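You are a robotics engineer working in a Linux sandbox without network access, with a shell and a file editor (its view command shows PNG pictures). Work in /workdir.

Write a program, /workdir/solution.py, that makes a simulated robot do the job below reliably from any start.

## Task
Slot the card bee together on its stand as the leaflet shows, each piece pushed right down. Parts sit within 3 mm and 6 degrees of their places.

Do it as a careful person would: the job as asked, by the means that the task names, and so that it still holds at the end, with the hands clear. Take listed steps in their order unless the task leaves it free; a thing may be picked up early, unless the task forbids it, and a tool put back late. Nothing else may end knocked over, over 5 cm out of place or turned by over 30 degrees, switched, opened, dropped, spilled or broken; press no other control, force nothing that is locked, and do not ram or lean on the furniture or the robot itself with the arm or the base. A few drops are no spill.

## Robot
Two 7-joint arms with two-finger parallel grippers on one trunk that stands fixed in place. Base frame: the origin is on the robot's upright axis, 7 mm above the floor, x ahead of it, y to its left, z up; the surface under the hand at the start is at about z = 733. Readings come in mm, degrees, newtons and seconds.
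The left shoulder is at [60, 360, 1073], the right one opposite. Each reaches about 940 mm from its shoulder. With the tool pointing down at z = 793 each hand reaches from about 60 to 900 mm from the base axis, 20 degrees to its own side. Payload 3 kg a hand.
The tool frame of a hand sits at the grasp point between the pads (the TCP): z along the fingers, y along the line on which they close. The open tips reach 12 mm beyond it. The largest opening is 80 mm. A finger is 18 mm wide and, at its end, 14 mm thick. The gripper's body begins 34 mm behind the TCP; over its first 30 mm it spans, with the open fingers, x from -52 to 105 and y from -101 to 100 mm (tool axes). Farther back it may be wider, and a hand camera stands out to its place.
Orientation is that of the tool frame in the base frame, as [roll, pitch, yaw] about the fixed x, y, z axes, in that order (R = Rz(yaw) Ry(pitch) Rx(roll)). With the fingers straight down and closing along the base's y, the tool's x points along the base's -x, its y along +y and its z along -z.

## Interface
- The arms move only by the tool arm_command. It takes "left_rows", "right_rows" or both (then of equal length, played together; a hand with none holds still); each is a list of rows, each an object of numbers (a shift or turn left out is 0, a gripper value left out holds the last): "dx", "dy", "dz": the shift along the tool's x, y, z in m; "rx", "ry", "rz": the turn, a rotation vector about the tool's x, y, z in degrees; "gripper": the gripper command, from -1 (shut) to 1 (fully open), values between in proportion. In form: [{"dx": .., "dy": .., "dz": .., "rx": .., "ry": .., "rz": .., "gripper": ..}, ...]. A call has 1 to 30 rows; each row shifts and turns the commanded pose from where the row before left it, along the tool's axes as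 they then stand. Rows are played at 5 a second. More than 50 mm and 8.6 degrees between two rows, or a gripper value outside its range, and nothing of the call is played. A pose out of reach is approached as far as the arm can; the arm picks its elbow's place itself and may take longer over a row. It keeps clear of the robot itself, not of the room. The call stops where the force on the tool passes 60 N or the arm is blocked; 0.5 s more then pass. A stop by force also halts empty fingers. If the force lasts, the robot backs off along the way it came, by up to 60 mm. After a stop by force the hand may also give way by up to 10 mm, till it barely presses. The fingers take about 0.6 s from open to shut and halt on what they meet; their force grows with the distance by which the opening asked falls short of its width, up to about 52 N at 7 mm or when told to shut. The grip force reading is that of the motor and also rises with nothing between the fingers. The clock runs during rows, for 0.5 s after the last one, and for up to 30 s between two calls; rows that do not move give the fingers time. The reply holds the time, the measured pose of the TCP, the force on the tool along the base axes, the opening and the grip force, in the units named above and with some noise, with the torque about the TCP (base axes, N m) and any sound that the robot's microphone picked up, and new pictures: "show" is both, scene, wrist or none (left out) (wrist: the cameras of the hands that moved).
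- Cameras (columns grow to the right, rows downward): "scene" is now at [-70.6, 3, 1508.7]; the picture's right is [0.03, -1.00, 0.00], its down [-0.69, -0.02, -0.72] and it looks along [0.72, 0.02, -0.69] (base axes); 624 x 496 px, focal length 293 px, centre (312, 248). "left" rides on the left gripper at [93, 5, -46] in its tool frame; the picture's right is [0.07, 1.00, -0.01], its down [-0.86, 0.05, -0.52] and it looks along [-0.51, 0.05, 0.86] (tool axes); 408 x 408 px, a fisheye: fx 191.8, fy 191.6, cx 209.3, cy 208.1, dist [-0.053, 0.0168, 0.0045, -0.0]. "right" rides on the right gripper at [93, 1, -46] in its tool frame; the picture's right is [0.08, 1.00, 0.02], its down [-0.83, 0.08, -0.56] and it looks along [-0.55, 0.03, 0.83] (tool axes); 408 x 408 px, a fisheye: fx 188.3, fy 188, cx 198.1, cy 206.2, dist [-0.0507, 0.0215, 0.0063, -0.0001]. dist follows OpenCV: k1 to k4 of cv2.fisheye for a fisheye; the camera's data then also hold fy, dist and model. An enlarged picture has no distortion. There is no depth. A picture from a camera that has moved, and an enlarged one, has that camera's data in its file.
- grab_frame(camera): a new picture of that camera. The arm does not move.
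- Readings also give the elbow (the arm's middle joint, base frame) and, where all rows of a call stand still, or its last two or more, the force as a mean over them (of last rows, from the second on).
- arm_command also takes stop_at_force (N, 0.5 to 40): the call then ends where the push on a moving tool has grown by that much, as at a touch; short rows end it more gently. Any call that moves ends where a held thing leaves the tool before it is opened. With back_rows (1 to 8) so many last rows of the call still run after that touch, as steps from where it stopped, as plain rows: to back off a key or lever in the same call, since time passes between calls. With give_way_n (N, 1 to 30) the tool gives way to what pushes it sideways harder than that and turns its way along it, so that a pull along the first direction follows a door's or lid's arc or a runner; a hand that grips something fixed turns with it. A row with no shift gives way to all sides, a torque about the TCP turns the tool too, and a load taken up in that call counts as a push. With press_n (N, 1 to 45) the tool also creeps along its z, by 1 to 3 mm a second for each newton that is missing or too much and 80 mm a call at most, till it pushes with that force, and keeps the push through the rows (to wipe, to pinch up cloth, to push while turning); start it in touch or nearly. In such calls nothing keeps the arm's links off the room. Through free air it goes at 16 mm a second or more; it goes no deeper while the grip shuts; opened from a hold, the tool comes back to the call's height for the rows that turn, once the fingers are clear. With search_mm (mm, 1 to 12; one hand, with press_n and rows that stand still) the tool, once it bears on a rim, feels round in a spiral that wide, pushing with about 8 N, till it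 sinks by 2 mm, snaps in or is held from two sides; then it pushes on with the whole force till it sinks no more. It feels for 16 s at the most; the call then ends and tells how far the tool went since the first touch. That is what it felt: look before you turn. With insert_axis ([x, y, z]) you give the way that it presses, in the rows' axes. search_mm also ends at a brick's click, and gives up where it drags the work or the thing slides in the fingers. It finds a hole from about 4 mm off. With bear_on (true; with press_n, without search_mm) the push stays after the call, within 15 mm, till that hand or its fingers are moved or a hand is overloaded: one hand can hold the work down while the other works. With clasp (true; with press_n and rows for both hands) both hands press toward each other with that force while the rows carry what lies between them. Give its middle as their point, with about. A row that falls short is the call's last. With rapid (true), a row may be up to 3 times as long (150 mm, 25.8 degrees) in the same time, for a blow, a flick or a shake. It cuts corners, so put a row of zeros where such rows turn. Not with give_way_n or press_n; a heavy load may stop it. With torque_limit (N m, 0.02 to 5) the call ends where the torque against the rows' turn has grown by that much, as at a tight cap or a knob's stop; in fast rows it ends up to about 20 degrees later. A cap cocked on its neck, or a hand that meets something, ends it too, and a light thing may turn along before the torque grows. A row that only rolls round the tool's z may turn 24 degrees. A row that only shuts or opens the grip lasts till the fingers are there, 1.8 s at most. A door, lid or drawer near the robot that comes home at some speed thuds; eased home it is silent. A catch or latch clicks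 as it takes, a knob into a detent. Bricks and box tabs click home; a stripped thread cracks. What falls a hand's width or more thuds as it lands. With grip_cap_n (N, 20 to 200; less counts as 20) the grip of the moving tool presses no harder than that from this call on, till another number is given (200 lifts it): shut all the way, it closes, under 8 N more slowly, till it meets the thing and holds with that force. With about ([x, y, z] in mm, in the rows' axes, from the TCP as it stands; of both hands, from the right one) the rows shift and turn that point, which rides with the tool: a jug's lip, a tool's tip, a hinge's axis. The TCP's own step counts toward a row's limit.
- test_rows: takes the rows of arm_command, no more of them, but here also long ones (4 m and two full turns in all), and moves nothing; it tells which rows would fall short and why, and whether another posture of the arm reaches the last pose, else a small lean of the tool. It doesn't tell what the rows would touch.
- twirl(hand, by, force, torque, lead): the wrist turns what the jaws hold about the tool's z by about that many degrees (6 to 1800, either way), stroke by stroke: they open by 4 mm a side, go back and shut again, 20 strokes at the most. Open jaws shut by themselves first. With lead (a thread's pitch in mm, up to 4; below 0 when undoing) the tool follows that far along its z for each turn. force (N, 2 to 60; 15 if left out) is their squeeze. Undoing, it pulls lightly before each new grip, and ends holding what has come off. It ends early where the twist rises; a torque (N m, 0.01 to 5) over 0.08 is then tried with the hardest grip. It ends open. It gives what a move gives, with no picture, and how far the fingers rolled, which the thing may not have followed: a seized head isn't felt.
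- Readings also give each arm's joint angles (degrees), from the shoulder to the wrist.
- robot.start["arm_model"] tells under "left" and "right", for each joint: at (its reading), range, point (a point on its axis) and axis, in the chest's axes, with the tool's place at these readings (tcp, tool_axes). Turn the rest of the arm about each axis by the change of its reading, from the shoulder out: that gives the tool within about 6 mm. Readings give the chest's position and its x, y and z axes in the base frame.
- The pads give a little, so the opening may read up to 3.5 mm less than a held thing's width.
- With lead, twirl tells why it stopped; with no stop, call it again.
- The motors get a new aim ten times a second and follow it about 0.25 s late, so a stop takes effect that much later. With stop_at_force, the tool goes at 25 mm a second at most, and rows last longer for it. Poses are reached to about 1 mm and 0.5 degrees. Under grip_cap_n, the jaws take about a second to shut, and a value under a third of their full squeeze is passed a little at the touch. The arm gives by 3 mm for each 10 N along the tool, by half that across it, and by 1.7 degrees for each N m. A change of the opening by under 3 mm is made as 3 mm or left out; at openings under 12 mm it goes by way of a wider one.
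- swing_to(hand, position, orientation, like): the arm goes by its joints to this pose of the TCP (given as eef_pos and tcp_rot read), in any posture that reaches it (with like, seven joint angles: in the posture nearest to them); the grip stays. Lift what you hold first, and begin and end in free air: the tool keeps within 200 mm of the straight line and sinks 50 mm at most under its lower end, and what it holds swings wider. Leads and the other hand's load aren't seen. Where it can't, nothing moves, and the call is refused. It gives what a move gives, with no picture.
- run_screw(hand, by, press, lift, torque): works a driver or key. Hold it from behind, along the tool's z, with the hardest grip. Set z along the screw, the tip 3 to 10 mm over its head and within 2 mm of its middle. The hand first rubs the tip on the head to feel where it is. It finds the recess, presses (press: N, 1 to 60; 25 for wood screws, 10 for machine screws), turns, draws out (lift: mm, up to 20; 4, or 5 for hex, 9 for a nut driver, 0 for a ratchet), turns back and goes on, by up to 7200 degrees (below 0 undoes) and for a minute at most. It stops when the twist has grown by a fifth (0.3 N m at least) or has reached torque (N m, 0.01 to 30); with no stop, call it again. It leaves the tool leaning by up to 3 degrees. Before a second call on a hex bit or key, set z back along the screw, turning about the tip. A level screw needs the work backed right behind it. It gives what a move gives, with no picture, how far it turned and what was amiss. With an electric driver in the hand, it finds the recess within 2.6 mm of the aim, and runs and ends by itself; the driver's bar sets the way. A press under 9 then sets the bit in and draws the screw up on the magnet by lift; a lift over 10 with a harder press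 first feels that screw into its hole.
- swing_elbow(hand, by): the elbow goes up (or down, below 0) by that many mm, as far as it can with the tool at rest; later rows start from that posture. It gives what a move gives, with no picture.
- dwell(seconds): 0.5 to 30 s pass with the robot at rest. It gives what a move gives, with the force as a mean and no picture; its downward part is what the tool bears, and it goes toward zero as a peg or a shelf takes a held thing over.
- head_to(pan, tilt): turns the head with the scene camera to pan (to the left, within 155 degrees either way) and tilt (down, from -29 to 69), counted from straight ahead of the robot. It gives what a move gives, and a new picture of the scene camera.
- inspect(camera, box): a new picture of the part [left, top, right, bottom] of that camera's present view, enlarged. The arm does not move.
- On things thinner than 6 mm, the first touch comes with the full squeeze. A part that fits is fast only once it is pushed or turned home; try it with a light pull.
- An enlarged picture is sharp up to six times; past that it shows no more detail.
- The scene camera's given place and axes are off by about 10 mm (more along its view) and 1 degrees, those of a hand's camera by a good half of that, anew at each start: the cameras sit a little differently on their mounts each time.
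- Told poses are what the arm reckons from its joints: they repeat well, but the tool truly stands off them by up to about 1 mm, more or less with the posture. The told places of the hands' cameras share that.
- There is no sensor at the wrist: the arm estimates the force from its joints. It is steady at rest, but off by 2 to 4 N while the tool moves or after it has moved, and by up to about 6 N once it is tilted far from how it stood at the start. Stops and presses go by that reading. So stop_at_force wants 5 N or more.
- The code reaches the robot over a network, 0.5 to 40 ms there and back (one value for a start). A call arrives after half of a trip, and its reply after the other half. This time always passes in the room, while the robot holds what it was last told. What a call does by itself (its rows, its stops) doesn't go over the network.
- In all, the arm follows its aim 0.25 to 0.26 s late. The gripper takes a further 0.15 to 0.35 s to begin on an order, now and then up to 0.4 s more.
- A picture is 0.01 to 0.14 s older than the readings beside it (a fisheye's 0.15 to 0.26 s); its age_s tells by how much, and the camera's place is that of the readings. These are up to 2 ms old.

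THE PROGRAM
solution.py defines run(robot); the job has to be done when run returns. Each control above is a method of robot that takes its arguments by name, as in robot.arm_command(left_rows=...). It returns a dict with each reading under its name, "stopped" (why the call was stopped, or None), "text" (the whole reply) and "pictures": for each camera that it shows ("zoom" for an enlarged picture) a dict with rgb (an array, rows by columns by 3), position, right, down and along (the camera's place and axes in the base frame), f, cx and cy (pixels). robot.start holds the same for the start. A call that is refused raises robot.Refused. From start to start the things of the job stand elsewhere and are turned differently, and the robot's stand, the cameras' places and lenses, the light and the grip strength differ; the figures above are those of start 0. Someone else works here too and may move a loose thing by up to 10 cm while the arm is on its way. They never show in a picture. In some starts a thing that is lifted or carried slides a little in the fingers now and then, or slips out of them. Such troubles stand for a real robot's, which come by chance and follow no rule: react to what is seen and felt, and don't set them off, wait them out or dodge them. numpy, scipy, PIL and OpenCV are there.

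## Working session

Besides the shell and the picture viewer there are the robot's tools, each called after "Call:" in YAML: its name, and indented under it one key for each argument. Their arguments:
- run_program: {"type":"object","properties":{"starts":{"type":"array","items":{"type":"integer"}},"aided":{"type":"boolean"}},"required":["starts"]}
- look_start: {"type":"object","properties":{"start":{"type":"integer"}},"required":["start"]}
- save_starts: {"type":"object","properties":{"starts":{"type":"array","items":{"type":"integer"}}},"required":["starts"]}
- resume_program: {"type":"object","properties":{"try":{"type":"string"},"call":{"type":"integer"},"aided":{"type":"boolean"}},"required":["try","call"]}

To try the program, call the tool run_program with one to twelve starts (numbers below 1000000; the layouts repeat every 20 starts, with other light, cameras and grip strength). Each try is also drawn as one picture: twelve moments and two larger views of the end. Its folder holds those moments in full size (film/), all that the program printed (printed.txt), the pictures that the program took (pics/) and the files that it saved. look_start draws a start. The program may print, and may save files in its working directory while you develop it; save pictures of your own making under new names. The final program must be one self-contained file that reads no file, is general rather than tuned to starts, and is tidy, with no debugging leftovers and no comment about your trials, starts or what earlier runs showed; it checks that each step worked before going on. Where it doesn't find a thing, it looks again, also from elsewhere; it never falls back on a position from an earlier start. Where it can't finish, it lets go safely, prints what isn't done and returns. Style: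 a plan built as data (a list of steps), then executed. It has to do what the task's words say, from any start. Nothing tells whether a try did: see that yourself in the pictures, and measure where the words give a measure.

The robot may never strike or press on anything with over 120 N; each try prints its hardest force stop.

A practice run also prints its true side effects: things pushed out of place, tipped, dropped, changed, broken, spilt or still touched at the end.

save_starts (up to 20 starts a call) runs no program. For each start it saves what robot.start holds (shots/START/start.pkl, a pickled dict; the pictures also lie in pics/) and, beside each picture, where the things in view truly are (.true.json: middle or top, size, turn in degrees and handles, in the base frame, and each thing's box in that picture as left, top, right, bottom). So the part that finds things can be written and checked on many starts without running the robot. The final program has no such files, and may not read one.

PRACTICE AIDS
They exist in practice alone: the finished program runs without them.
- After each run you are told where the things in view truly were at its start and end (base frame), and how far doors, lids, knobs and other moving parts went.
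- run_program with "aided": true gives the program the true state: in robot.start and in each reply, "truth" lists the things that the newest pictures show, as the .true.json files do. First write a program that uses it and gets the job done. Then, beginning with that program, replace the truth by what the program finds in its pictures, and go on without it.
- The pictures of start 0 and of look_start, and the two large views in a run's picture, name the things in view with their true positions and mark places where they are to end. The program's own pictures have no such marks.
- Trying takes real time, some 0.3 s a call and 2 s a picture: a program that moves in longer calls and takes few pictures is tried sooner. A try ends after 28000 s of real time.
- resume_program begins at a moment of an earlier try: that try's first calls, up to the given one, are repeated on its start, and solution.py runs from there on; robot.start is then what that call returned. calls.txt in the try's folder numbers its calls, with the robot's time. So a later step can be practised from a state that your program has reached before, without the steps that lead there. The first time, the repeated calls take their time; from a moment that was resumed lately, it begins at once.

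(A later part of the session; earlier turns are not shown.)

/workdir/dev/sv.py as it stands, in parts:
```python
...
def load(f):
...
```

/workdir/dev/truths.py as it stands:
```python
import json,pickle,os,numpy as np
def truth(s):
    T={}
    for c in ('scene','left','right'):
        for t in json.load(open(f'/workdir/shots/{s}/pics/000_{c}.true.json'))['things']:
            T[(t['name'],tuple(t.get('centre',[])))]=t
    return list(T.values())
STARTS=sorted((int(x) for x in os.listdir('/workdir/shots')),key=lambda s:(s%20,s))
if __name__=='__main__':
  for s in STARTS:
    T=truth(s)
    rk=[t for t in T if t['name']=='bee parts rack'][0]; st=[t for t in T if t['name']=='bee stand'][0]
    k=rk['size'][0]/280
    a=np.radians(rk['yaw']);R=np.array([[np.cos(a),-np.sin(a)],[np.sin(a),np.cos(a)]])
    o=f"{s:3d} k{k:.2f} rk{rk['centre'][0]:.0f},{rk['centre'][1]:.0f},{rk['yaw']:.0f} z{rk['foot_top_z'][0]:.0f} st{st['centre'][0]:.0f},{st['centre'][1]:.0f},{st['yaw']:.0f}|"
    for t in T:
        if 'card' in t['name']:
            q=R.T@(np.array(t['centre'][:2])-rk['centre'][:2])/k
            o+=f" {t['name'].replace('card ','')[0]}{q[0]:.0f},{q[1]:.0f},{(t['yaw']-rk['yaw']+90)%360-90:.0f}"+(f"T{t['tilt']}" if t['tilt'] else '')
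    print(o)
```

```bash
cd /workdir && cat src/f_job.py; ls runs/013_start37 runs/013_start29
```

```text
# ---------------------------------------------------------------------------- building the bee

# A place in the bee: the kind of piece, the kind it is slotted onto, and its pose there.
Joint = namedtuple("Joint", "shape host seat")

# Where the finger tips go on each kind of piece: beside its middle line, and above the end of its slot.
GRIPS = {BODY: (-12, 10), LARGE_DISC: (0, 28.5), YELLOW_DISC: (15, 18), SMALL_DISC: (14, 13),
         FEELERS: (17, 31), WING: (0, 50)}
PICK_OPENING, RELEASE_OPENING = 12.0, 7.5
PLAY = np.array([0.4, 0.4, 0.4, 1.0, 1.0, 2.0])


class Builder(Workshop):
    """The steps of the job."""

    def __init__(self, robot):
        super().__init__(robot)
        self.arm = self.arms["right"]
        self.rack_home = None
        self.mounted = []

    def scaled(self, pose):
        pose = pose.copy()
        pose[:3, 3] *= self.size.value
        return pose

    # -- setting out the work

    def draw_rack_near(self):
        """Chooses the working arm, and slides the rack towards it if the pieces are beyond its reach."""
        back = self.rack.outside((-10, 108, 0))
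        self.arm = arm = self.arms["left" if back[1] > -20 else "right"]
        for other in self.arms.values():
            self.park(other)
        corner = BOARD.high * (-arm.side, -1, 1)
        way = unit(self.rack.outside(corner * (1, 1, 0)) - self.rack.place)
        places = np.array([piece.place for piece in self.pieces if piece in self.things])
        needed = next((length for length in range(0, 200, 2) if arm.distance_to(places + length * way).max() < REACH), 0)
        if not needed:
            return
        if self.rack_home is None:
            self.rack_home = self.rack.pose
        press = pointing_down(self.rack.outside(corner) - 11 * way + TIP * UP, heading_of(way))
        goal = shift(*(needed + 6) * way) @ press
        arm.grip(0)
        self.drag(arm, self.rack, press, [goal], force=10, pace=2)
        self.park(arm)
        view = self.look("scene", self.rack.place + 30 * UP, 170)
        self.fit([thing for thing in self.things if thing.rides_on(self.rack)], [view], {self.rack: 5 * ON_TABLE}, 14, 600)
        DEBUG('dragged', needed, [round(self.belief(t, [view]), 2) for t in self.things])

    def drag(self, arm, part, press, waypoints, force, pace):
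        """Presses the finger tips on a part and slides it along."""
        self.travel(arm, press @ shift(z=-100))
        arm.go(press @ shift(z=-20), pace=20)
        arm.move(press @ shift(z=-1), pace=2, stop_at_force=8)
        arm.play([{}] * 3, press_n=force)
        parent, start = part.parent, arm.tool.pose
        for waypoint in waypoints:
            arm.move(shift(z=arm.tool.place[2] - waypoint[2, 3]) @ waypoint, pace=pace, twist=4, press_n=force)
        slid = step_between(np.eye(4), arm.tool.pose @ np.linalg.inv(start))
        level = shift(*(arm.tool.place - start[:3, 3])[:2]) @ shift(*start[:3, 3]) @ turn("z", slid[5]) @ shift(*-start[:3, 3])
        part.put(level @ part.pose, parent)
        arm.move(shift(z=8) @ arm.tool.pose, pace=1.5)
        arm.go(arm.tool.pose @ shift(z=-90), pace=20)

    def build_place(self):
        """A free place for the stand: within reach, and slantwise to the scene camera, which then sees every face."""
        outline = np.array(list(itertools.product((-105, -50, 0, 50, 100), (-42, 42), [0]))) * self.size.value
        slots = np.array([(-76, -17, 0), (-76, 17, 0), (60, -15, 0), (60, 15, 0)]) * self.size.value
        options = []
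        for x, y in itertools.product(range(320, 760, 10), range(-520, 200, 10)):
            place = moved(self.table.pose, (x, y, 0))
            pose = shift(*place) @ turn("z", heading_of(place - self.first_view.eye) - 45)
            if self.arm.distance_to(moved(pose, slots)).max() < REACH - 25 and self.off_rack(moved(pose, outline)).min() > 85:
                cramped = max(0, 260 - self.inland(place)) + max(0, 130 - self.off_rack(moved(pose, outline)).min())
                options.append((norm(place - self.stand.place) + 5 * cramped + 3 * max(0, x - 620), pose))
        if not options:
            raise Trouble("there is no room for the stand")
        return min(options, key=lambda option: option[0])[1]

    def set_stand(self):
        """Carries the stand by its block to where the bee is built."""
        arm, goal = self.arms["right"], self.build_place()
        holds = [shift(z=32 * self.size.value - 1) @ turn("z", side) @ turn("x", 180) for side in (0, 180)]
        hold = min(holds, key=lambda hold: max(abs(arm.wrist_turn(pose @ hold)) for pose in (self.stand.pose, goal)))
        arm.grip(55)
        self.travel(arm, shift(z=70) @ self.stand.pose @ hold)
        view = self.look(arm.name, self.stand.middle, 75)
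        self.fit([self.stand], [view], {self.stand: 2 * ON_TABLE, view.stance: ARM_ERROR}, 6)
        if self.belief(self.stand, [view]) < SEEN:
            raise Trouble("the stand is not where it was")
        if not arm.move(self.stand.pose @ hold, pace=5, stop_at_force=10):
            raise Trouble("the fingers met something above the stand")
        arm.grip(0)
        if not 20 < arm.opening < 34:
            arm.grip(55)
            raise Trouble("the stand's block is not between the fingers")
        carried = arm.move(shift(z=4) @ arm.tool.pose, pace=2) and arm.move(shift(z=4) @ goal @ hold, pace=20, twist=5)
        arm.move(shift(z=(goal @ hold)[2, 3] - arm.tool.place[2]) @ arm.tool.pose, pace=2, stop_at_force=10)
        stood = arm.tool.pose @ np.linalg.inv(hold)
        self.stand.local = shift(*stood[:2, 3]) @ turn("z", heading_of(stood[:, 0]))
        arm.grip(55)
        self.park(arm)
        view = self.look("scene", self.stand.middle, 100)
        self.fit([self.stand], [view], {self.stand: 2 * ON_TABLE}, 6)
        if not carried or self.belief(self.stand, [view]) < SEEN:
            raise Trouble("the stand did not get to its place")

    # -- taking a piece

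    def holds_on(self, piece):
        """The ways to hold a piece, as tool poses in its frame."""
        beside, above = np.multiply(GRIPS[piece.shape], self.size.value)
        sides = [beside] if piece.shape is BODY or not beside else [beside, -beside]
        return [shift(x, 0, above + TIP) @ turn("z", flip) @ turn("x", 180) for x in sides for flip in (0, 180)]

    def best_hold(self, piece):
        """The hold that leaves the hand most room where the piece stands, or None."""
        options = []
        for hold in self.holds_on(piece):
            pose = piece.pose @ hold
            if self.arm.reaches(pose):
                room = self.hand_clearance(poses_along(pose @ shift(z=-60), pose, 10, 10), PICK_OPENING, self.others(piece))
                if room > 0:
                    options.append((min(room, 5) - abs(self.arm.wrist_turn(pose)) / 200
                                    - self.arm.distance_to(pose[:3, 3]) / 100, hold))
        return max(options, key=lambda option: option[0])[1] if options else None

    def take(self, piece):
        """Grips a standing piece by its faces, well centred so that nothing is jolted."""
        arm, hold = self.arm, self.best_hold(piece)
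        if hold is None:
            raise Trouble(f"there is no room for the fingers at the {piece.shape.name}")
        arm.grip(PICK_OPENING)
        self.travel(arm, piece.pose @ hold @ shift(z=-45))
        arm.settle(piece.pose @ hold @ shift(z=-32), (2, 2, 2))
        view = self.look(arm.name, piece.middle + 10 * UP, 55)
        before = piece.pose
        self.fit([piece], [view], {piece: (0.5, 1.5, 0.3, 1.0, 0.3, 1.5)}, 4)
        DEBUG('take', piece.shape.name, step_between(before, piece.pose), self.belief(piece, [view]), views=[view])
        if self.belief(piece, [view]) < SEEN:
            raise Trouble(f"the {piece.shape.name} is not where it was")
        if not arm.move(piece.pose @ hold @ shift(z=-26), piece.pose @ hold, pace=5, stop_at_force=8):
            raise Trouble(f"the fingers met something at the {piece.shape.name}")
        arm.settle(piece.pose @ hold, (1.0, 0.25, 1.0))
        self.close_on(piece)

    def close_on(self, piece):
        arm = self.arm
        arm.grip(0, grip_cap_n=60)
        if not self.holding():
            arm.grip(PICK_OPENING)
            raise Trouble(f"the {piece.shape.name} is not alone between the fingers")
        piece.put(piece.pose, arm.tool)
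        normal = piece.local[:3, 1]
        piece.local[:3, :3] = Rotation.align_vectors([(0, np.sign(normal[1]), 0)], [normal])[0].as_matrix() @ piece.local[:3, :3]
        piece.local[1, 3] = 0

    def holding(self):
        return 0.8 < self.arm.opening < 4.4

    # -- carrying it

    def route(self, piece, end):
        """Tool poses that lead to `end` clear of everything, over bare table where they can."""
        arm, things = self.arm, self.others(piece)
        start, load = arm.tool.pose, moved(np.linalg.inv(arm.tool.pose), piece.skin)
        centre = moved(np.linalg.inv(start), piece.middle)
        margin = np.abs(self.rack.inside(piece.skin) - self.rack.inside(arm.tool.place)).max(axis=0)[:2] + 20
        ring = [self.rack.outside([*(BOARD.high[:2] + np.maximum(margin, 45)) * signs, 0])
                for signs in ((-1, 1), (-1, -1), (1, -1), (1, 1))]
        detours = [(), (1,), (2,), (0, 1), (1, 2), (3, 2), (3,), (0, 1, 2)]
        checked = {}

        def at(pose, place):
            return shift(*(place - pose[:3, 3])[:2]) @ pose

        def is_clear(first, last):
            key = np.r_[first[:3, 3], last[:3, 3]].round().tobytes()
            if key not in checked:
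                poses = poses_along(first, last, 6, 5)
                near = [pose for pose in poses if norm((pose - start)[:2, 3]) < 50]
                checked[key] = arm.reaches(last) and all(
                    self.clearance(load[::2], some, things) > room and self.hand_clearance(some, CARD, things) > room
                    for some, room in ((near, 3), (poses[len(near):], 7)) if some)
            return checked[key]

        def cost(way):
            total = 2 * way[0][2, 3]
            for first, last in itertools.pairwise(moved(pose, centre) for pose in way):
                spots = np.linspace(first, last, 12)
                total += norm(last - first) * (1 + 5 * np.mean(self.off_rack(spots) < 25) + 9 * np.mean(self.inland(spots) < 90))
            return total

        ways = []
        for lift in (22, 45, 70, 100):
            lifted = start @ shift(z=-lift)
            exits = [lifted]
            for heading in heading_of(start[:, 0]) + np.arange(0, 360, 30):
                places = lifted[:3, 3] + np.outer(np.arange(10, 400, 10), towards(heading))
                exits.append(at(lifted, places[np.argmax(self.off_rack(places) > 45)]))
            for out, detour, heading in itertools.product(exits, detours, range(0, 360, 45)):
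                beside = self.stand.outside(towards(heading) * (195, 125, 0))
                if self.off_rack(beside) > 45:
                    raised = at(end, beside)
                    ways.append([lifted, out, *(at(out, ring[corner]) for corner in detour),
                                 shift(z=min(0, out[2, 3] - end[2, 3])) @ raised, raised, end])
        for way in sorted(ways, key=cost):
            if all(is_clear(*leg) for leg in itertools.pairwise(way)):
                return way
        high = max(end[2, 3], start[2, 3] + 110)
        return [start @ shift(z=-22), *(shift(z=high - pose[2, 3]) @ pose for pose in (start @ shift(z=-22), end)), end]

    # -- slotting it in

    def host_of(self, joint):
        return next(part for part in [self.stand] + [piece for _, piece in self.mounted] if part.shape is joint.host)

    def seat_of(self, joint, piece):
        """Where the piece belongs, turned whichever of its equal ways round is nearer to how it is."""
        seat = self.host_of(joint).pose @ self.scaled(joint.seat)
        if piece.shape is not BODY and seat[:3, 0] @ piece.pose[:3, 0] < 0:
            return seat @ turn("z", 180)
        return seat

    def lead_of(self, joint):
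        """How far above its seat the piece begins to enter."""
        host = self.host_of(joint).shape.skin
        mouth = host[norm(host[:, :2] - joint.seat[:2, 3]) < 7, 2].max()
        return (mouth - joint.seat[2, 3] - joint.shape.low[2]) * self.size.value

    def carry(self, joint, piece):
        arm = self.arm
        top = max(thing.skin[:, 2].max() for thing in self.things if thing.rides_on(self.stand))
        seats = [self.seat_of(joint, piece) @ turn("z", flip) for flip in ((0,) if piece.shape is BODY else (0, 180))]
        rise = top + 22 - (seats[0][2, 3] + piece.shape.low[2] * self.size.value)
        ends = [shift(z=rise) @ seat @ np.linalg.inv(piece.local) for seat in seats]
        way = self.route(piece, min(ends, key=lambda end: (not arm.reaches(end), end[0, 0])))
        DEBUG('route', [(pose[:3, 3] - self.table.place).round().tolist() for pose in way])
        arm.go(way[0], pace=6)
        arm.go(*way[1:], pace=22, twist=6)

    def sight_joint(self, joint, piece, slack):
        """Measures the held piece against its slot, with the hand's camera and the scene camera."""
        arm, host = self.arm, self.host_of(joint)
        mouth = self.seat_of(joint, piece)[:3, 3] + (self.lead_of(joint) + piece.shape.low[2] * self.size.value) * UP
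        views = [self.look("scene", mouth, 100), self.look(arm.name, mouth, 70)]
        bee = [part for part in self.things if host.rides_on(part)]
        b = [self.stand.pose, piece.local, host.local]
        self.fit(bee, views, {self.stand: 2 * slack * ON_TABLE + (0, 0, 0.7, 0, 0, 0), views[0].stance: ARM_ERROR}, 6 * slack, 400)
        self.fit([piece], views[:1], {piece: np.multiply((3, 0, 3, 0, 4, 0), slack)}, 9 * slack, 400)
        self.fit(bee + [piece], views, {**{part: PLAY for part in bee}, self.stand: (1, 1, 0.5, 0, 0, 0.5),
                                        piece: (1, 0.2, 1, 0.4, 1, 0.4), views[0].stance: ARM_ERROR}, 2.5, 100)
        DEBUG('sight', step_between(b[0], self.stand.pose), step_between(b[1], piece.local), step_between(b[2], host.local), views[0].stance.place,
              [round(self.belief(p, [v]), 2) for p in (host, piece) for v in views], views=views)
        for part in (host, piece):
            if self.belief(part, views) < 0.4:
                raise Trouble(f"the {part.shape.name} is not where it should be")

    def slot_in(self, joint, piece):
        """Lowers the held piece into its slot and pushes it right down."""
        arm, lead = self.arm, self.lead_of(joint)

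        def above_seat(height):
            return self.seat_of(joint, piece) @ shift(z=height) @ np.linalg.inv(piece.local)

        self.sight_joint(joint, piece, 1.5)
        arm.go(above_seat(self.height_in(joint, piece)), pace=8, twist=4)
        for _ in range(4):
            arm.move(above_seat(lead + 4), pace=5, stop_at_force=8)
            self.sight_joint(joint, piece, 0.7)
            arm.settle(above_seat(lead + 2))
            free = arm.move(above_seat(lead - 10), pace=2, stop_at_force=7) and arm.move(above_seat(-1.5), pace=4, stop_at_force=9)
            DEBUG('insert', free, step_between(self.seat_of(joint, piece), piece.pose), arm.force, arm.opening)
            if not self.holding():
                raise Trouble(f"the {piece.shape.name} slipped out of the fingers")
            if self.height_in(joint, piece) < 2.5:
                return
        raise Trouble(f"the {piece.shape.name} does not go into its slot")

    def height_in(self, joint, piece):
        return step_between(self.seat_of(joint, piece), piece.pose)[2]

    def let_go(self, joint, piece):
        arm = self.arm
        piece.parent, piece.local = self.host_of(joint), self.scaled(joint.seat)
        arm.grip(RELEASE_OPENING)
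        arm.go(arm.tool.pose @ shift(z=-26), pace=5)
        arm.go(arm.tool.pose @ shift(z=-30), pace=15)

    def check_seated(self, joint, piece):
        views = [self.look("scene", piece.middle, 100), self.look(self.arm.name, piece.middle, 70)]
        bee = [part for part in self.things if part.rides_on(self.stand)]
        self.fit(bee, views, {self.stand: (1.5, 1.5, 0.7, 0, 0, 1), views[0].stance: ARM_ERROR}, 5, 200)
        self.fit([piece], views, {piece: (1, 1, 2, 2, 2, 3)}, 6, 300)
        self.fit(bee, views, {**{part: PLAY for part in bee}, self.stand: (1, 1, 0.5, 0, 0, 0.5), views[0].stance: ARM_ERROR}, 2, 1)
        DEBUG('seated', step_between(self.seat_of(joint, piece), piece.pose), [round(self.belief(p, views), 2) for p in bee], views=views)

    def mount(self, joint):
        taken = [piece for _, piece in self.mounted]
        pieces = [piece for piece in self.pieces if piece.shape is joint.shape and piece not in taken]
        piece = max(pieces, key=lambda piece: self.best_hold(piece) is not None)
        self.take(piece)
        self.carry(joint, piece)
        self.slot_in(joint, piece)
        self.let_go(joint, piece)
        self.check_seated(joint, piece)
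        self.mounted.append((joint, piece))


CROSSWISE = turn("z", 90)
PLAN = [
    ("find the things", Builder.survey),
    ("bring the rack within reach", Builder.draw_rack_near),
    ("set out the stand", Builder.set_stand),
    ("body into the stand", Builder.mount, Joint(BODY, STAND, shift(12, 0, 75))),
    ("large disc onto the middle", Builder.mount, Joint(LARGE_DISC, BODY, CROSSWISE)),
    ("front yellow disc", Builder.mount, Joint(YELLOW_DISC, BODY, shift(-24) @ CROSSWISE)),
    ("rear yellow disc", Builder.mount, Joint(YELLOW_DISC, BODY, shift(24) @ CROSSWISE)),
    ("front small disc", Builder.mount, Joint(SMALL_DISC, BODY, shift(-48) @ CROSSWISE)),
    ("rear small disc", Builder.mount, Joint(SMALL_DISC, BODY, shift(48) @ CROSSWISE)),
    ("feelers onto the head", Builder.mount, Joint(FEELERS, BODY, shift(-88, 0, 12) @ CROSSWISE)),
    ("far wing", Builder.mount, Joint(WING, LARGE_DISC, shift(17, 0, 22) @ CROSSWISE)),
    ("near wing", Builder.mount, Joint(WING, LARGE_DISC, shift(-17, 0, 22) @ CROSSWISE)),
]


def run(robot):
    builder = Builder(robot)
    for title, action, *arguments in PLAN:
        try:
            STEP(builder, title)
            action(builder, *arguments)
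        except Trouble as trouble:
            print(f"Not done: {title} ({trouble})")
            break
    builder.park(builder.arm)
runs/013_start29:
calls.txt
d001.jpg
d002.jpg
d003.jpg
d004.jpg
d005.jpg
d006.jpg
d007.jpg
d008.jpg
d009.jpg
d010.jpg
d011.jpg
d012.jpg
d013.jpg
d014.jpg
d015.jpg
d016.jpg
d017.jpg
d018.jpg
d019.jpg
d020.jpg
d021.jpg
d022.jpg
d023.jpg
d024.jpg
d025.jpg
d026.jpg
d027.jpg
d028.jpg
d029.jpg
film
film.png
first.pkl
log.txt
pics
printed.txt
solution.py
state0.pkl
state120.pkl
state142.pkl
state167.pkl
state192.pkl
state218.pkl
state223.pkl
state34.pkl
state35.pkl
state46.pkl
state73.pkl
state98.pkl

runs/013_start37:
calls.txt
d001.jpg
d002.jpg
d003.jpg
d004.jpg
d005.jpg
d006.jpg
d007.jpg
d008.jpg
d009.jpg
d010.jpg
d011.jpg
d012.jpg
d013.jpg
d014.jpg
d015.jpg
d016.jpg
d017.jpg
d018.jpg
d019.jpg
d020.jpg
d021.jpg
d022.jpg
d023.jpg
d024.jpg
d025.jpg
d026.jpg
d027.jpg
d028.jpg
d029.jpg
d030.jpg
d031.jpg
d032.jpg
d033.jpg
d034.jpg
d035.jpg
d036.jpg
film
film.png
first.pkl
log.txt
pics
printed.txt
solution.py
state0.pkl
state109.pkl
state137.pkl
state160.pkl
state185.pkl
state213.pkl
state238.pkl
state267.pkl
state291.pkl
state34.pkl
state47.pkl
state58.pkl
state83.pkl
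```

View /workdir/runs/013_start37/film.png

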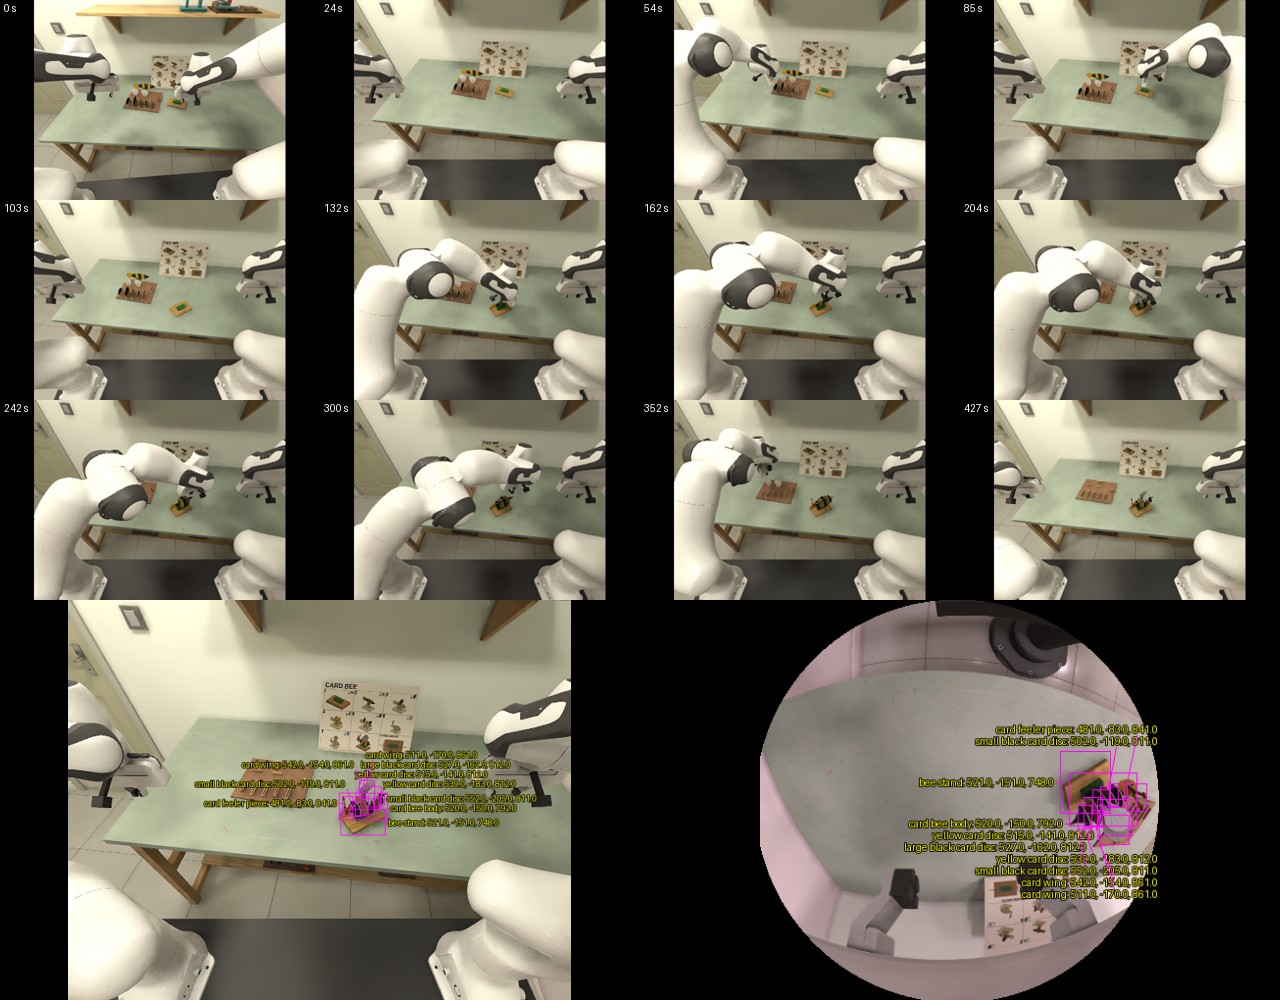

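```bash
cd /workdir && cat runs/013_start37/log.txt | cut -c1-260; cat runs/013_start37/printed.txt | cut -c1-400 | head -50
```

```text
0|0s ===== find the things
34|38s ===== bring the rack within reach
47|116s dragged 124 [0.8, 0.0, 0.8, 0.76, 0.81, 0.94, 0.95, 0.96, 0.97, 0.93, 0.93]
47|116s ===== set out the stand
58|134s ===== body into the stand
62|138s take body [-0.1  1.4  0.1  0.7  0.   0.1] 0.7445583820343017 [d001]
67|144s route [[821.0, 186.0, 193.0], [821.0, 186.0, 193.0], [632.0, -86.0, 140.0], [632.0, -86.0, 140.0], [521.0, -151.0, 140.0]]
71|159s sight [ 0.  -1.6 -0.5  0.   0.   0. ] [-0.  -0.9 -0.2 -0.1 -0.   0.3] [ 0.  -1.6 -0.5  0.   0.   0. ] [-2.2 -0.6  0.6] [0.94, 0.96, 0.91, 0.74] [d002]
75|164s sight [0.1 0.7 0.4 0.  0.  0. ] [-0.3  0.6  0.7  0.1 -0.1 -0.1] [0.1 0.7 0.4 0.  0.  0. ] [-1.4 -0.4  0.9] [0.89, 0.97, 0.9, 0.76] [d003]
78|169s insert True [ 0.1  0.   0.7  0.3 -0.1  0.3] [1.  1.3 3.3] 2.3
83|174s seated [ 2.5  0.4 -2.7  2.1 -0.7 -0.5] [0.91, 0.78] [d004]
83|174s ===== large disc onto the middle
87|179s take large black disc [-0.1  1.4  0.   0.5 -0.   0.3] 0.7666666507720946 [d005]
89|183s route [[661.0, 266.0, 106.0], [553.0, 287.0, 106.0], [527.0, 18.0, 106.0], [527.0, 18.0, 199.0], [527.0, -164.0, 199.0]]
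94|201s sight [-1.2 -1.8  4.1  0.   0.   0.1] [-0.4 -0.3  0.5 -0.  -0.1  0.2] [-0.8 -1.   0.7 -0.1  0.5  0.3] [-2.4 -0.4  2.6] [0.9, 0.92, 0.9, 0.75] [d006]
98|205s sight [ 1.2  1.1 -2.4  0.   0.   0. ] [ 0.3  0.2 -0.3  0.   0.2 -0.3] [-1.3 -1.   2.  -0.   0.2  0. ] [-1.4 -0.7  0.8] [0.89, 0.92, 0.92, 0.74] [d007]
104|219s insert True [ 0.3 -0.1  0.2 -0.2 -0.3  0.2] [-1.5  1.5  2.8] 2.6
109|223s seated [ 0.   0.2 -0.2  0.2  0.1 -0. ] [0.49, 0.91, 0.95] [d008]
109|223s ===== front yellow disc
113|228s take yellow disc [-0.1  0.9  0.   0.4  0.   0.1] 0.7595959663391113 [d009]
117|232s route [[639.0, 223.0, 91.0], [551.0, 241.0, 91.0], [486.0, 43.0, 91.0], [530.0, 19.0, 91.0], [530.0, 19.0, 199.0], [502.0, -148.0, 199.0]]
122|247s sight [ 0.3 -2.6 -0.7  0.   0.   0.1] [-0.1 -0.2  0.  -0.1 -2.2  0.2] [-0.3  2.7  0.9 -0.1 -0.1 -0.1] [-1.1 -0.5  0.9] [0.89, 0.91, 0.9, 0.71] [d010]
126|252s sight [-0.6  0.2  0.2  0.   0.  -0.1] [ 0.5  0.2 -0.5  0.  -0.1 -0.1] [ 0.1  0.2 -0.2  0.   0.   0. ] [-1.4 -0.1  1.2] [0.89, 0.91, 0.94, 0.72] [d011]
132|264s   ! arm_command {'stop_at_force': 9} stopped in row 13 (left hand): the force on the tool changed by as much as was asked; the commanded pose now lies on the row's line, as far along as the tool got [503.1, -146.4, 841.7] [-0.5, 1.7, -0.1] 2.3
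132|264s insert False [ 0.9  0.4 -0.8  0.3 -0.  -0.1] [-0.5  1.7 -0.1] 2.3
137|269s seated [-0.2  0.3  0.   0.1 -2.2  0.1] [0.93, 0.91, 0.96, 0.95] [d012]
137|269s ===== rear yellow disc
141|273s take yellow disc [-0.1  0.2  0.   0.3 -0.   0.2] 0.7591836929321288 [d013]
143|277s route [[617.0, 131.0, 91.0], [531.0, 34.0, 91.0], [528.0, 18.0, 91.0], [528.0, 18.0, 199.0], [525.0, -191.0, 199.0]]
147|290s sight [ 0.3 -0.7  0.5  0.   0.   0. ] [-0.7 -0.1  0.2 -0.   1.1  0.2] [-0.  -0.   0.1  0.2 -0.1 -0. ] [-1.7 -0.7  0.8] [0.91, 0.91, 0.86, 0.72] [d014]
151|296s sight [-0.   0.2  0.4  0.   0.   0. ] [ 0.2 -0.1  0.   0.  -0.3 -0. ] [ 0.1  0.  -0.1 -0.   0.   0. ] [-1.3 -0.8  1. ] [0.9, 0.9, 0.87, 0.64] [d015]
155|303s insert True [ 0.1  0.1 -0.8 -0.1 -0.2  0. ] [0.2 0.1 0.5] 2.3
160|307s seated [-0.1  0.2 -0.   0.1 -0.  -0.1] [0.93, 0.92, 0.69, 0.97, 0.95] [d016]
160|307s ===== front small disc
164|312s take small black disc [-0.   0.6  0.   0.2  0.   0. ] 0.7545454502105712 [d017]
168|316s route [[661.0, 329.0, 80.0], [648.0, 398.0, 80.0], [568.0, 415.0, 80.0], [493.0, 41.0, 80.0], [527.0, 17.0, 80.0], [527.0, 17.0, 188.0], [488.0, -127.0, 188.0]]
173|333s sight [ 0.1  0.8 -0.4  0.   0.  -0.1] [-0.1 -0.1 -0.  -0.   0.1  0.2] [ 0.1  0.3 -0.1 -0.1 -0.1  0. ] [-1.5 -0.1  1. ] [0.9, 0.9, 0.85, 0.72] [d018]
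177|339s sight [ 0.  -0.3  0.3  0.   0.  -0.1] [-0.1  0.   0.1  0.  -0.4 -0. ] [ 0.   0.2 -0.1  0.   0.   0.1] [-1.8 -0.1  1.4] [0.91, 0.9, 0.88, 0.71] [d019]
180|347s insert True [-0.3 -0.2  0.  -0.2 -0.3 -0.2] [-0.8  1.8  2.8] 2.3
185|352s seated [-0.1  0.2  0.1  0.2 -0.5  0. ] [0.9, 0.92, 0.94, 0.47, 0.92, 0.94] [d020]
185|352s ===== rear small disc
189|357s take small black disc [-0.1 -0.2  0.   0.  -0.  -0.1] 0.7545454502105712 [d021]
193|361s route [[628.0, 176.0, 80.0], [540.0, 193.0, 80.0], [493.0, 41.0, 80.0], [528.0, 18.0, 80.0], [528.0, 18.0, 188.0], [540.0, -212.0, 188.0]]
198|379s sight [ 0.7 -1.   0.2  0.   0.   0.1] [-1.  -0.2  1.  -0.1 -0.   0.3] [-0.1 -0.2  0.2  0.1  0.1 -0. ] [-1.5 -1.2  1.1] [0.91, 0.93, 0.89, 0.66] [d022]
202|385s sight [-0.2  0.3  0.2  0.   0.  -0. ] [ 0.9 -0.1 -0.2  0.4  0.5 -0.3] [-0.  0. -0.  0. -0.  0.] [-1.1 -0.8  1. ] [0.91, 0.93, 0.82, 0.71] [d023]
208|396s insert True [-0.2 -0.4 -0.6 -0.1 -0.1  0.1] [ 1.  -0.3  2.3] 2.3
213|400s seated [-0.2 -0.1  0.  -0.2 -0.1  0.3] [0.92, 0.91, 0.86, 0.96, 0.94, 0.91, 0.96] [d024]
213|400s ===== feelers onto the head
217|405s take feeler piece [-0.  -0.4  0.  -0.2 -0.   0. ] 0.7305262088775634 [d025]
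222|410s route [[680.0, 73.0, 87.0], [666.0, 4.0, 87.0], [527.0, 17.0, 87.0], [527.0, 17.0, 196.0], [465.0, -93.0, 196.0]]
226|428s sight [-0.7  1.  -2.   0.   0.  -0.1] [ 0.1 -0.1 -0.5  0.1 -0.6  0.2] [ 0.3  0.4 -0.1 -0.2 -0.1  0.1] [-1.4  0.3  0.2] [0.92, 0.88, 0.88, 0.74] [d026]
230|436s sight [0.  0.1 0.7 0.  0.  0.1] [-0.3 -0.1  0.8 -0.   0.1  0. ] [ 0.   0.2 -0.2 -0.   0.1 -0. ] [-1.4  0.3  1. ] [0.77, 0.89, 0.88, 0.75] [d027]
233|446s insert True [ 0.2  0.9 -0.5  0.5  0.1  0.1] [0.  2.1 0.3] 3.2
238|453s seated [-0.1  0.6  0.2  0.6 -0.1 -0.2] [0.91, 0.91, 0.96, 0.91, 0.0, 0.79, 0.95, 0.0] [d028]
238|453s ===== far wing
242|458s take wing [-0.2  0.5  0.   1.2 -0.  -0.4] 0.6303042411804198 [d029]
247|464s route [[765.0, 271.0, 107.0], [727.0, 385.0, 107.0], [585.0, 416.0, 107.0], [528.0, 18.0, 107.0], [528.0, 18.0, 240.0], [543.0, -153.0, 240.0]]
252|499s sight [ 0.8 -0.8 -0.2  0.   0.   0.1] [-0.8 -0.1  0.3  0.3  0.7  0.2] [-0.1  0.   0.1  0.3  0.4  0.5] [-1.  -0.8  0.4] [0.93, 0.97, 0.91, 0.71] [d030]
256|510s sight [-1.1  0.   0.6  0.   0.  -0. ] [-1.   0.1  0.6 -0.  -0.   0. ] [-0.   0.   0.   0.1  0.1 -0. ] [-1.7  0.1  1. ] [0.94, 0.97, 0.88, 0.7] [d031]
262|527s insert True [-0.2 -0.  -1.4  0.   0.1 -0.4] [0.3 0.3 1.6] 2.9
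267|533s seated [ 0.2 -0.  -0.7  0.6 -0.1 -0.1] [0.85, 0.89, 0.91, 0.96, 0.97, 0.94, 0.97, 0.95, 0.93] [d032]
267|533s ===== near wing
271|538s take wing [-0.1  2.  -0.   0.4 -0.  -0.8] 0.5096115112304687 [d033]
273|542s route [[753.0, 185.0, 154.0], [705.0, -9.0, 154.0], [631.0, -86.0, 154.0], [631.0, -86.0, 267.0], [512.0, -170.0, 267.0]]
278|571s sight [ 0.3 -0.2 -0.1  0.   0.   0.1] [-0.5 -0.2 -0.6  0.1  0.7  0.2] [ 0.2  0.  -0.   0.1 -0.3  0.1] [-1.5 -0.1  1.2] [0.96, 0.93, 0.87, 0.68] [d034]
282|582s sight [-0.4  0.   0.   0.   0.  -0. ] [-0.4 -0.1  0.4  0.1  0.1 -0.2] [-0.1  0.1  0.1  0.  -0.1  0. ] [-1.7  0.2  1.1] [0.91, 0.91, 0.92, 0.73] [d035]
285|591s insert True [-0.1 -0.1 -1.4  0.2 -0.1  0.3] [0.8 0.9 1. ] 2.9
290|596s seated [ 0.3  0.6 -0.7  0.4 -0.3  1.5] [0.9, 0.55, 0.95, 0.9, 0.97, 0.96, 0.91, 0.91, 0.96, 0.89] [d036]
291|599s END k 1.03 z 733.0 brink [341.4   0.4 733. ] -6.3 cpu 38
```

```bash
cd /workdir && cat dev/top.py dev/ld.py dev/mont.py; python - <<'E'
import pickle
s=pickle.load(open('shots/0/start.pkl','rb'))
print(s.keys())
import pprint; pprint.pprint(s['arm_model']['left'],width=200,compact=True)
E
```

```text
from base import *
from truths import truth
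out=[]
for s in range(20):
    d=pickle.load(open(f'../shots/{s}/start.pkl','rb')); T=truth(s)
    z=[t for t in T if t['name']=='bee stand'][0]['foot_top_z'][0]
    xs=np.arange(1200,0,-5.); ys=np.arange(1100,-1100,-5.)
    Y,X=np.meshgrid(ys,xs)
    uv=proj(d['pictures']['scene'],np.stack([X.ravel(),Y.ravel(),0*X.ravel()+z],-1)).reshape(*X.shape,2).astype(np.float32)
    im=cv2.remap(d['pictures']['scene']['rgb'],uv[...,0],uv[...,1],cv2.INTER_LINEAR)
    for x in (200,300,400): im[int((1200-x)/5),::3]=(255,0,0)
    for y in (-500,0,500): im[::3,int((1100-y)/5)]=(255,0,0)
    cv2.putText(im,str(s),(5,20),0,0.7,(0,0,255),2)
    out.append(im)
cv2.imwrite('../pics/m.png',np.vstack([np.hstack(out[i:i+4]) for i in range(0,20,4)])[...,::-1])
import glob, pickle, sys, time
for f in sorted(glob.glob('/workdir/src/[a-b]_*.py')): exec(compile(open(f).read(), f, 'exec'))
np.set_printoptions(precision=2, suppress=True, linewidth=170)
def tool_pose(r,h):
    T=shift(*r[h+'_eef_pos']); T[:3,:3]=Rotation.from_euler('xyz',r[h+'_tcp_rot'],degrees=True).as_matrix(); return T
def hands_of(r, own):
    o=[]
    for h in ('left','right'):
        T=tool_pose(r,h); w=r[h+'_grip_width']
        o+=[Part(FINGER,local=T@turn('z',a)@shift(y=w/2)) for a in (0,180)]
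        if h!=own: o.append(Part(PALM,local=T))
    return o
def draw(view, parts, things, sc=2, hands=True):
    im=cv2.resize(view.lens['rgb'],None,fx=sc,fy=sc,interpolation=cv2.INTER_CUBIC)
    im=np.uint8(255*(im/255.)**0.8)
    for p in parts:
        m=match_edges(p,view,things+(view.hands if hands else []),0)
        ok=((np.abs(m.offsets)<np.maximum(1.3,.4*norm(m.gains))[:,None])*m.strengths).max(axis=1,initial=0)>0.2
        for (u,v),o in zip((view.pixels(m.points)+.5)*sc-.5,ok):
            cv2.circle(im,(int(u*16),int(v*16)),12,(0,255,255) if o else (255,0,255),-1,cv2.LINE_AA,4)
    return im
def show(ims, cols, name='m'):
    h=max(i.shape[0] for i in ims); w=max(i.shape[1] for i in ims)
    W=np.zeros((h*((len(ims)+cols-1)//cols),w*cols,3),np.uint8)
    for k,i in enumerate(ims): W[k//cols*h:k//cols*h+i.shape[0],k%cols*w:k%cols*w+i.shape[1]]=i
    cv2.imwrite(f'/workdir/pics/{name}.png',W[...,::-1])
import sys
from PIL import Image
out=sys.argv[1]; cols=int(sys.argv[2]); sc=float(sys.argv[3]); fs=sys.argv[4:]
ims=[Image.open(f).convert('RGB') for f in fs]
ims=[i.resize((int(i.width*sc),int(i.height*sc)),Image.LANCZOS) for i in ims]
w=max(i.width for i in ims);h=max(i.height for i in ims)
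W=Image.new('RGB',(cols*w,((len(ims)+cols-1)//cols)*h))
for k,i in enumerate(ims): W.paste(i,((k%cols)*w,(k//cols)*h))
W.save(out)
dict_keys(['stopped', 'text', 'clock', 'left_eef_pos', 'left_tcp_rot', 'left_ft_force', 'left_moment', 'left_grip_width', 'left_finger_force', 'left_joint angles', 'left_elbow', 'right_eef_pos', 'right_tcp_rot', 'right_ft_force', 'right_moment', 'right_grip_width', 'right_finger_force', 'right_joint angles', 'right_elbow', 'chest position', 'chest axes', 'head pan, tilt', 'pictures', 'arm_model'])
{'at': [9.28, -5.78, 6.69, 135.84, 0.88, 49.93, 15.4],
 'axis': [[0.0, 0.0, -1.0], [0.1613, 0.9869, 0.0], [0.0994, -0.0162, -0.9949], [0.2746, 0.9615, 0.0117], [-0.7375, 0.2028, 0.6441], [0.2652, 0.9642, 0.0], [0.0006, -0.0002, 1.0]],
 'point': [[60.0, 360.0, 0.0], [60.0, 360.0, 0.0], [28.6, 365.1, 314.4], [107.5, 342.5, 322.6], [441.6, 249.3, 138.4], [441.6, 249.3, 138.4], [526.4, 226.0, 31.3]],
 'range': [[-164.0, 164.0], [-99.0, 99.0], [-164.0, 164.0], [6.0, 174.0], [-164.0, 164.0], [-33.0, 179.0], [-209.0, 119.0]],
 'slides': [False, False, False, False, False, False, False],
 'tcp': [526.3, 226.0, -68.7],
 'tool_axes': [[-1.0, -0.0004, 0.0006], [-0.0004, 1.0, 0.0002], [-0.0006, 0.0002, -1.0]]}
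```

```bash
cd /workdir/dev && python top.py && python -c "
from PIL import Image
print(Image.open('../pics/m.png').size)"
```

```text
(1760, 1200)
```

View /workdir/pics/m.png

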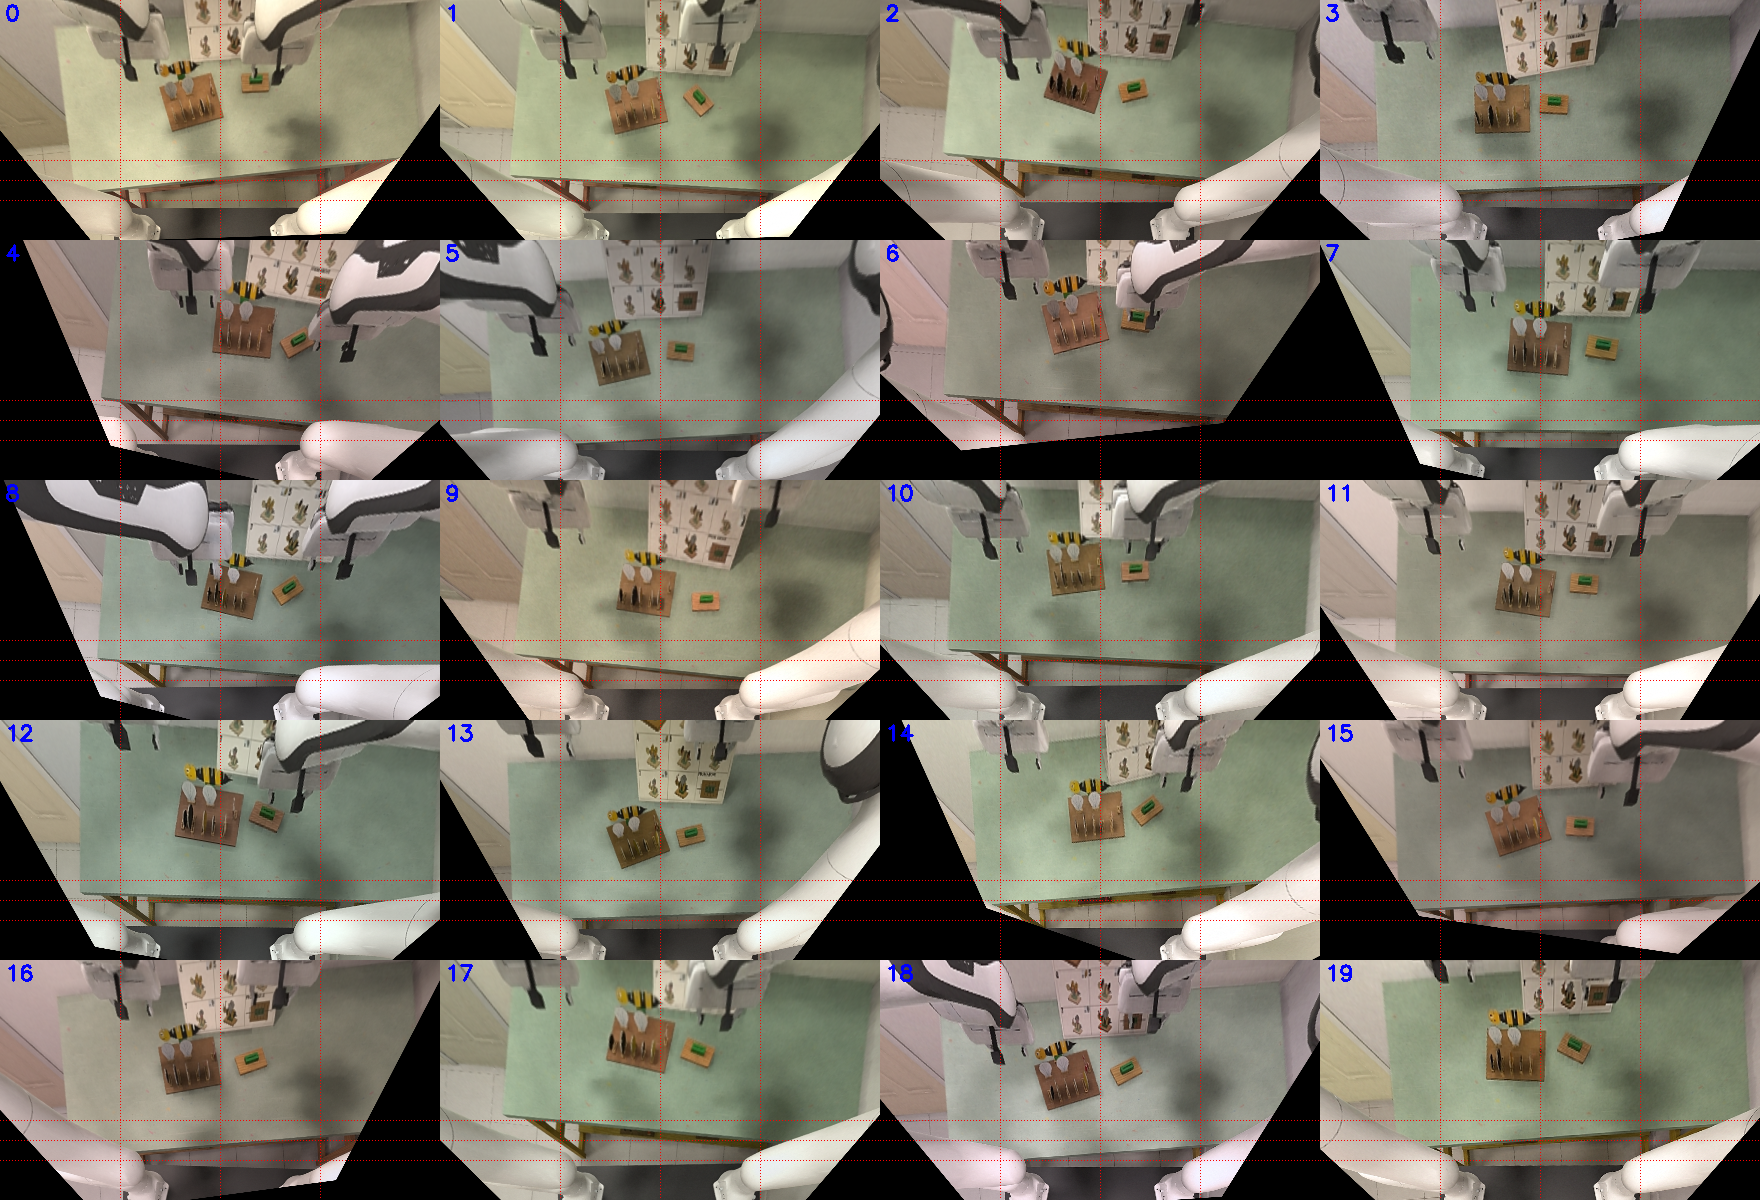

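```bash
cd /workdir && for d in runs/00[3-9]* runs/01[01]*; do echo "== $d"; grep -h -B2 -A1 -i "left the tool" $d/printed.txt $d/log.txt 2>/dev/null | cut -c1-200 | head -8; done 2>&1 | head -90
```

```text
== runs/003_start13
== runs/004_start13
== runs/007_start13
== runs/008_start13
grip 0 1.9 46.7 [0.4, -0.7, 0.7] None
move left [572.2   1.  992. ] err [0.2 1.5 1.3] [-0.22  0.05 -0.2 ] None [-0.1, -1.1, -1.3] [29.5, 17.5, 5.8, 107.1, -1.9, 55.4, 49.0]
move left [ 624.4 -197.   992. ] err [-22.   81.7  -0.2] [ 0.22  0.36 -0.5 ] stopped in row 4 (left hand): the held thing left the tool; the commanded pose is now the measured one [-0.3, 0.0, -0.2] [3
move left [ 624.4 -197.   885.2] err [-22.3  82.5   0.6] [ 0.05  0.22 -0.6 ] None [0.9, -1.0, 0.5] [36.3, 42.5, 6.2, 83.6, -5.0, 54.4, 57.3]
== runs/009_start0
== runs/009_start13
== runs/009_start17
== runs/009_start2
== runs/009_start4
== runs/009_start6
== runs/010_start13
yellow car 0.4 6.8 
yellow car -0.2 6.6 
small black card disc lift stopped in row 6 (left hand): the held thing left the tool; 
small blac 0.7 6.1 
--
move 166.7 left [515.3 171.  789.4] err [ 0.9  0.8 -3.2] [ 0.03 -0.09  0.1 ] None [0.6, -0.4, 0.3] 11.9 []
grip 0 1.9 47.3 [0.3, -0.6, 0.0] None
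move 169.2 left [515.6 171.5 971.9] err [  -0.     0.2 -103.7] [ 0.07 -0.19  0.1 ] stopped in row 6 (left hand): the held thing left the tool; the commanded pose is now the measured one [-0.6, -1.4, -
== runs/010_start17
== runs/010_start2
large blac 31.6 0.1 stopped in row 14 (left hand): the force on the to
yellow car -0.3 4.9 
yellow card disc lift stopped in row 6 (left hand): the held thing left the tool; 
small blac -0.1 7.9 
--
move 165.8 left [632.1 182.6 803.1] err [-2.  -0.2 -0. ] [0.25 0.33 0.2 ] None [0.4, 0.4, -0.7] 11.9 []
grip 0 2.1 54.7 [0.5, 0.3, -0.7] None
move 168.2 left [630.7 183.5 978.9] err [ -0.8  -1.  -97.7] [0.21 0.23 0.2 ] stopped in row 6 (left hand): the held thing left the tool; the commanded pose is now the measured one [0.4, -0.1, -0.1] 0.
== runs/010_start4
yellow car 0.4 5.9 
yellow car -0.1 5.4 
small black card disc carry stopped in row 6 (right hand): the held thing left the tool;
small blac -0.5 1.5 
--
grip 0 2.2 41.8 [0.0, -0.4, -1.0] None
move 170.1 right [620.9 -23.5 976.3] err [ 0.4 -1.  -0.7] [-0.26  0.43 -0.3 ] None [-0.5, -0.3, -1.9] 2.2 []
move 171.8 right [ 621.9 -340.9  976.3] err [ -1.1 174.3  -0.3] [  0.19   0.07 -19.4 ] stopped in row 6 (right hand): the held thing left the tool; the commanded pose is now the measured one [-0.5, 1.
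== runs/011_start13
grip 0 2.4 47.1 [0.7, -0.5, 0.2] None
move 61.9 left [585.   4. 970.] err [0.1 0.3 2. ] [0.1  0.02 0.  ] None [-0.6, -1.2, -1.1] 2.4 []
move 63.2 left [ 435. -296.  970.] err [106.5 212.3   1.5] [ 0.22 -0.05  0.1 ] stopped in row 5 (left hand): the held thing left the tool; the commanded pose is now the measured one [0.9, -0.7, 0.2] 0
0 yellow 2.4 None 63.2 stopped in row 5 
== runs/011_start2
grip 0 2.8 54.5 [-1.0, -0.3, 1.2] None
move 17.0 left [721. 180. 970.] err [-0.1  0.3 -0.4] [0.22 0.03 0.1 ] None [0.5, 0.0, 0.6] 2.8 []
move 18.0 left [ 571. -120.  970.] err [ 1.253e+02  2.507e+02 -1.000e-01] [0.22 0.03 0.2 ] stopped in row 3 (left hand): the held thing left the tool; the commanded pose is now the measured one [0.6, 
0 large  2.8 None 18.0 stopped in row 3 
== runs/011_start4
move 342.5 right [ 485.1 -432.8  970. ] err [ 1.4  1.2 10. ] [ 0.64 -0.66 -0.2 ] None [3.2, 1.6, -1.5] 1.8 ['stops so far: 2, the hardest at 63 N']
move 345.8 right [ 635.1 -132.8  970. ] err [ 1.5  1.3 14.1] [ 0.45 -0.64  0.2 ] None [0.7, -0.3, -1.9] 1.8 ['stops so far: 2, the hardest at 63 N']
move 347.2 right [ 635.1 -132.8  812. ] err [ 2.6  2.8 72.4] [ 0.46 -0.44  0.2 ] stopped in row 6 (right hand): the held thing left the tool; the commanded pose is now the measured one [-1.1, 2.0, -1.
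1 small  1.8 (array([ 3.,  2., 14.]), 3) 347.2 stopped in row 6 
```

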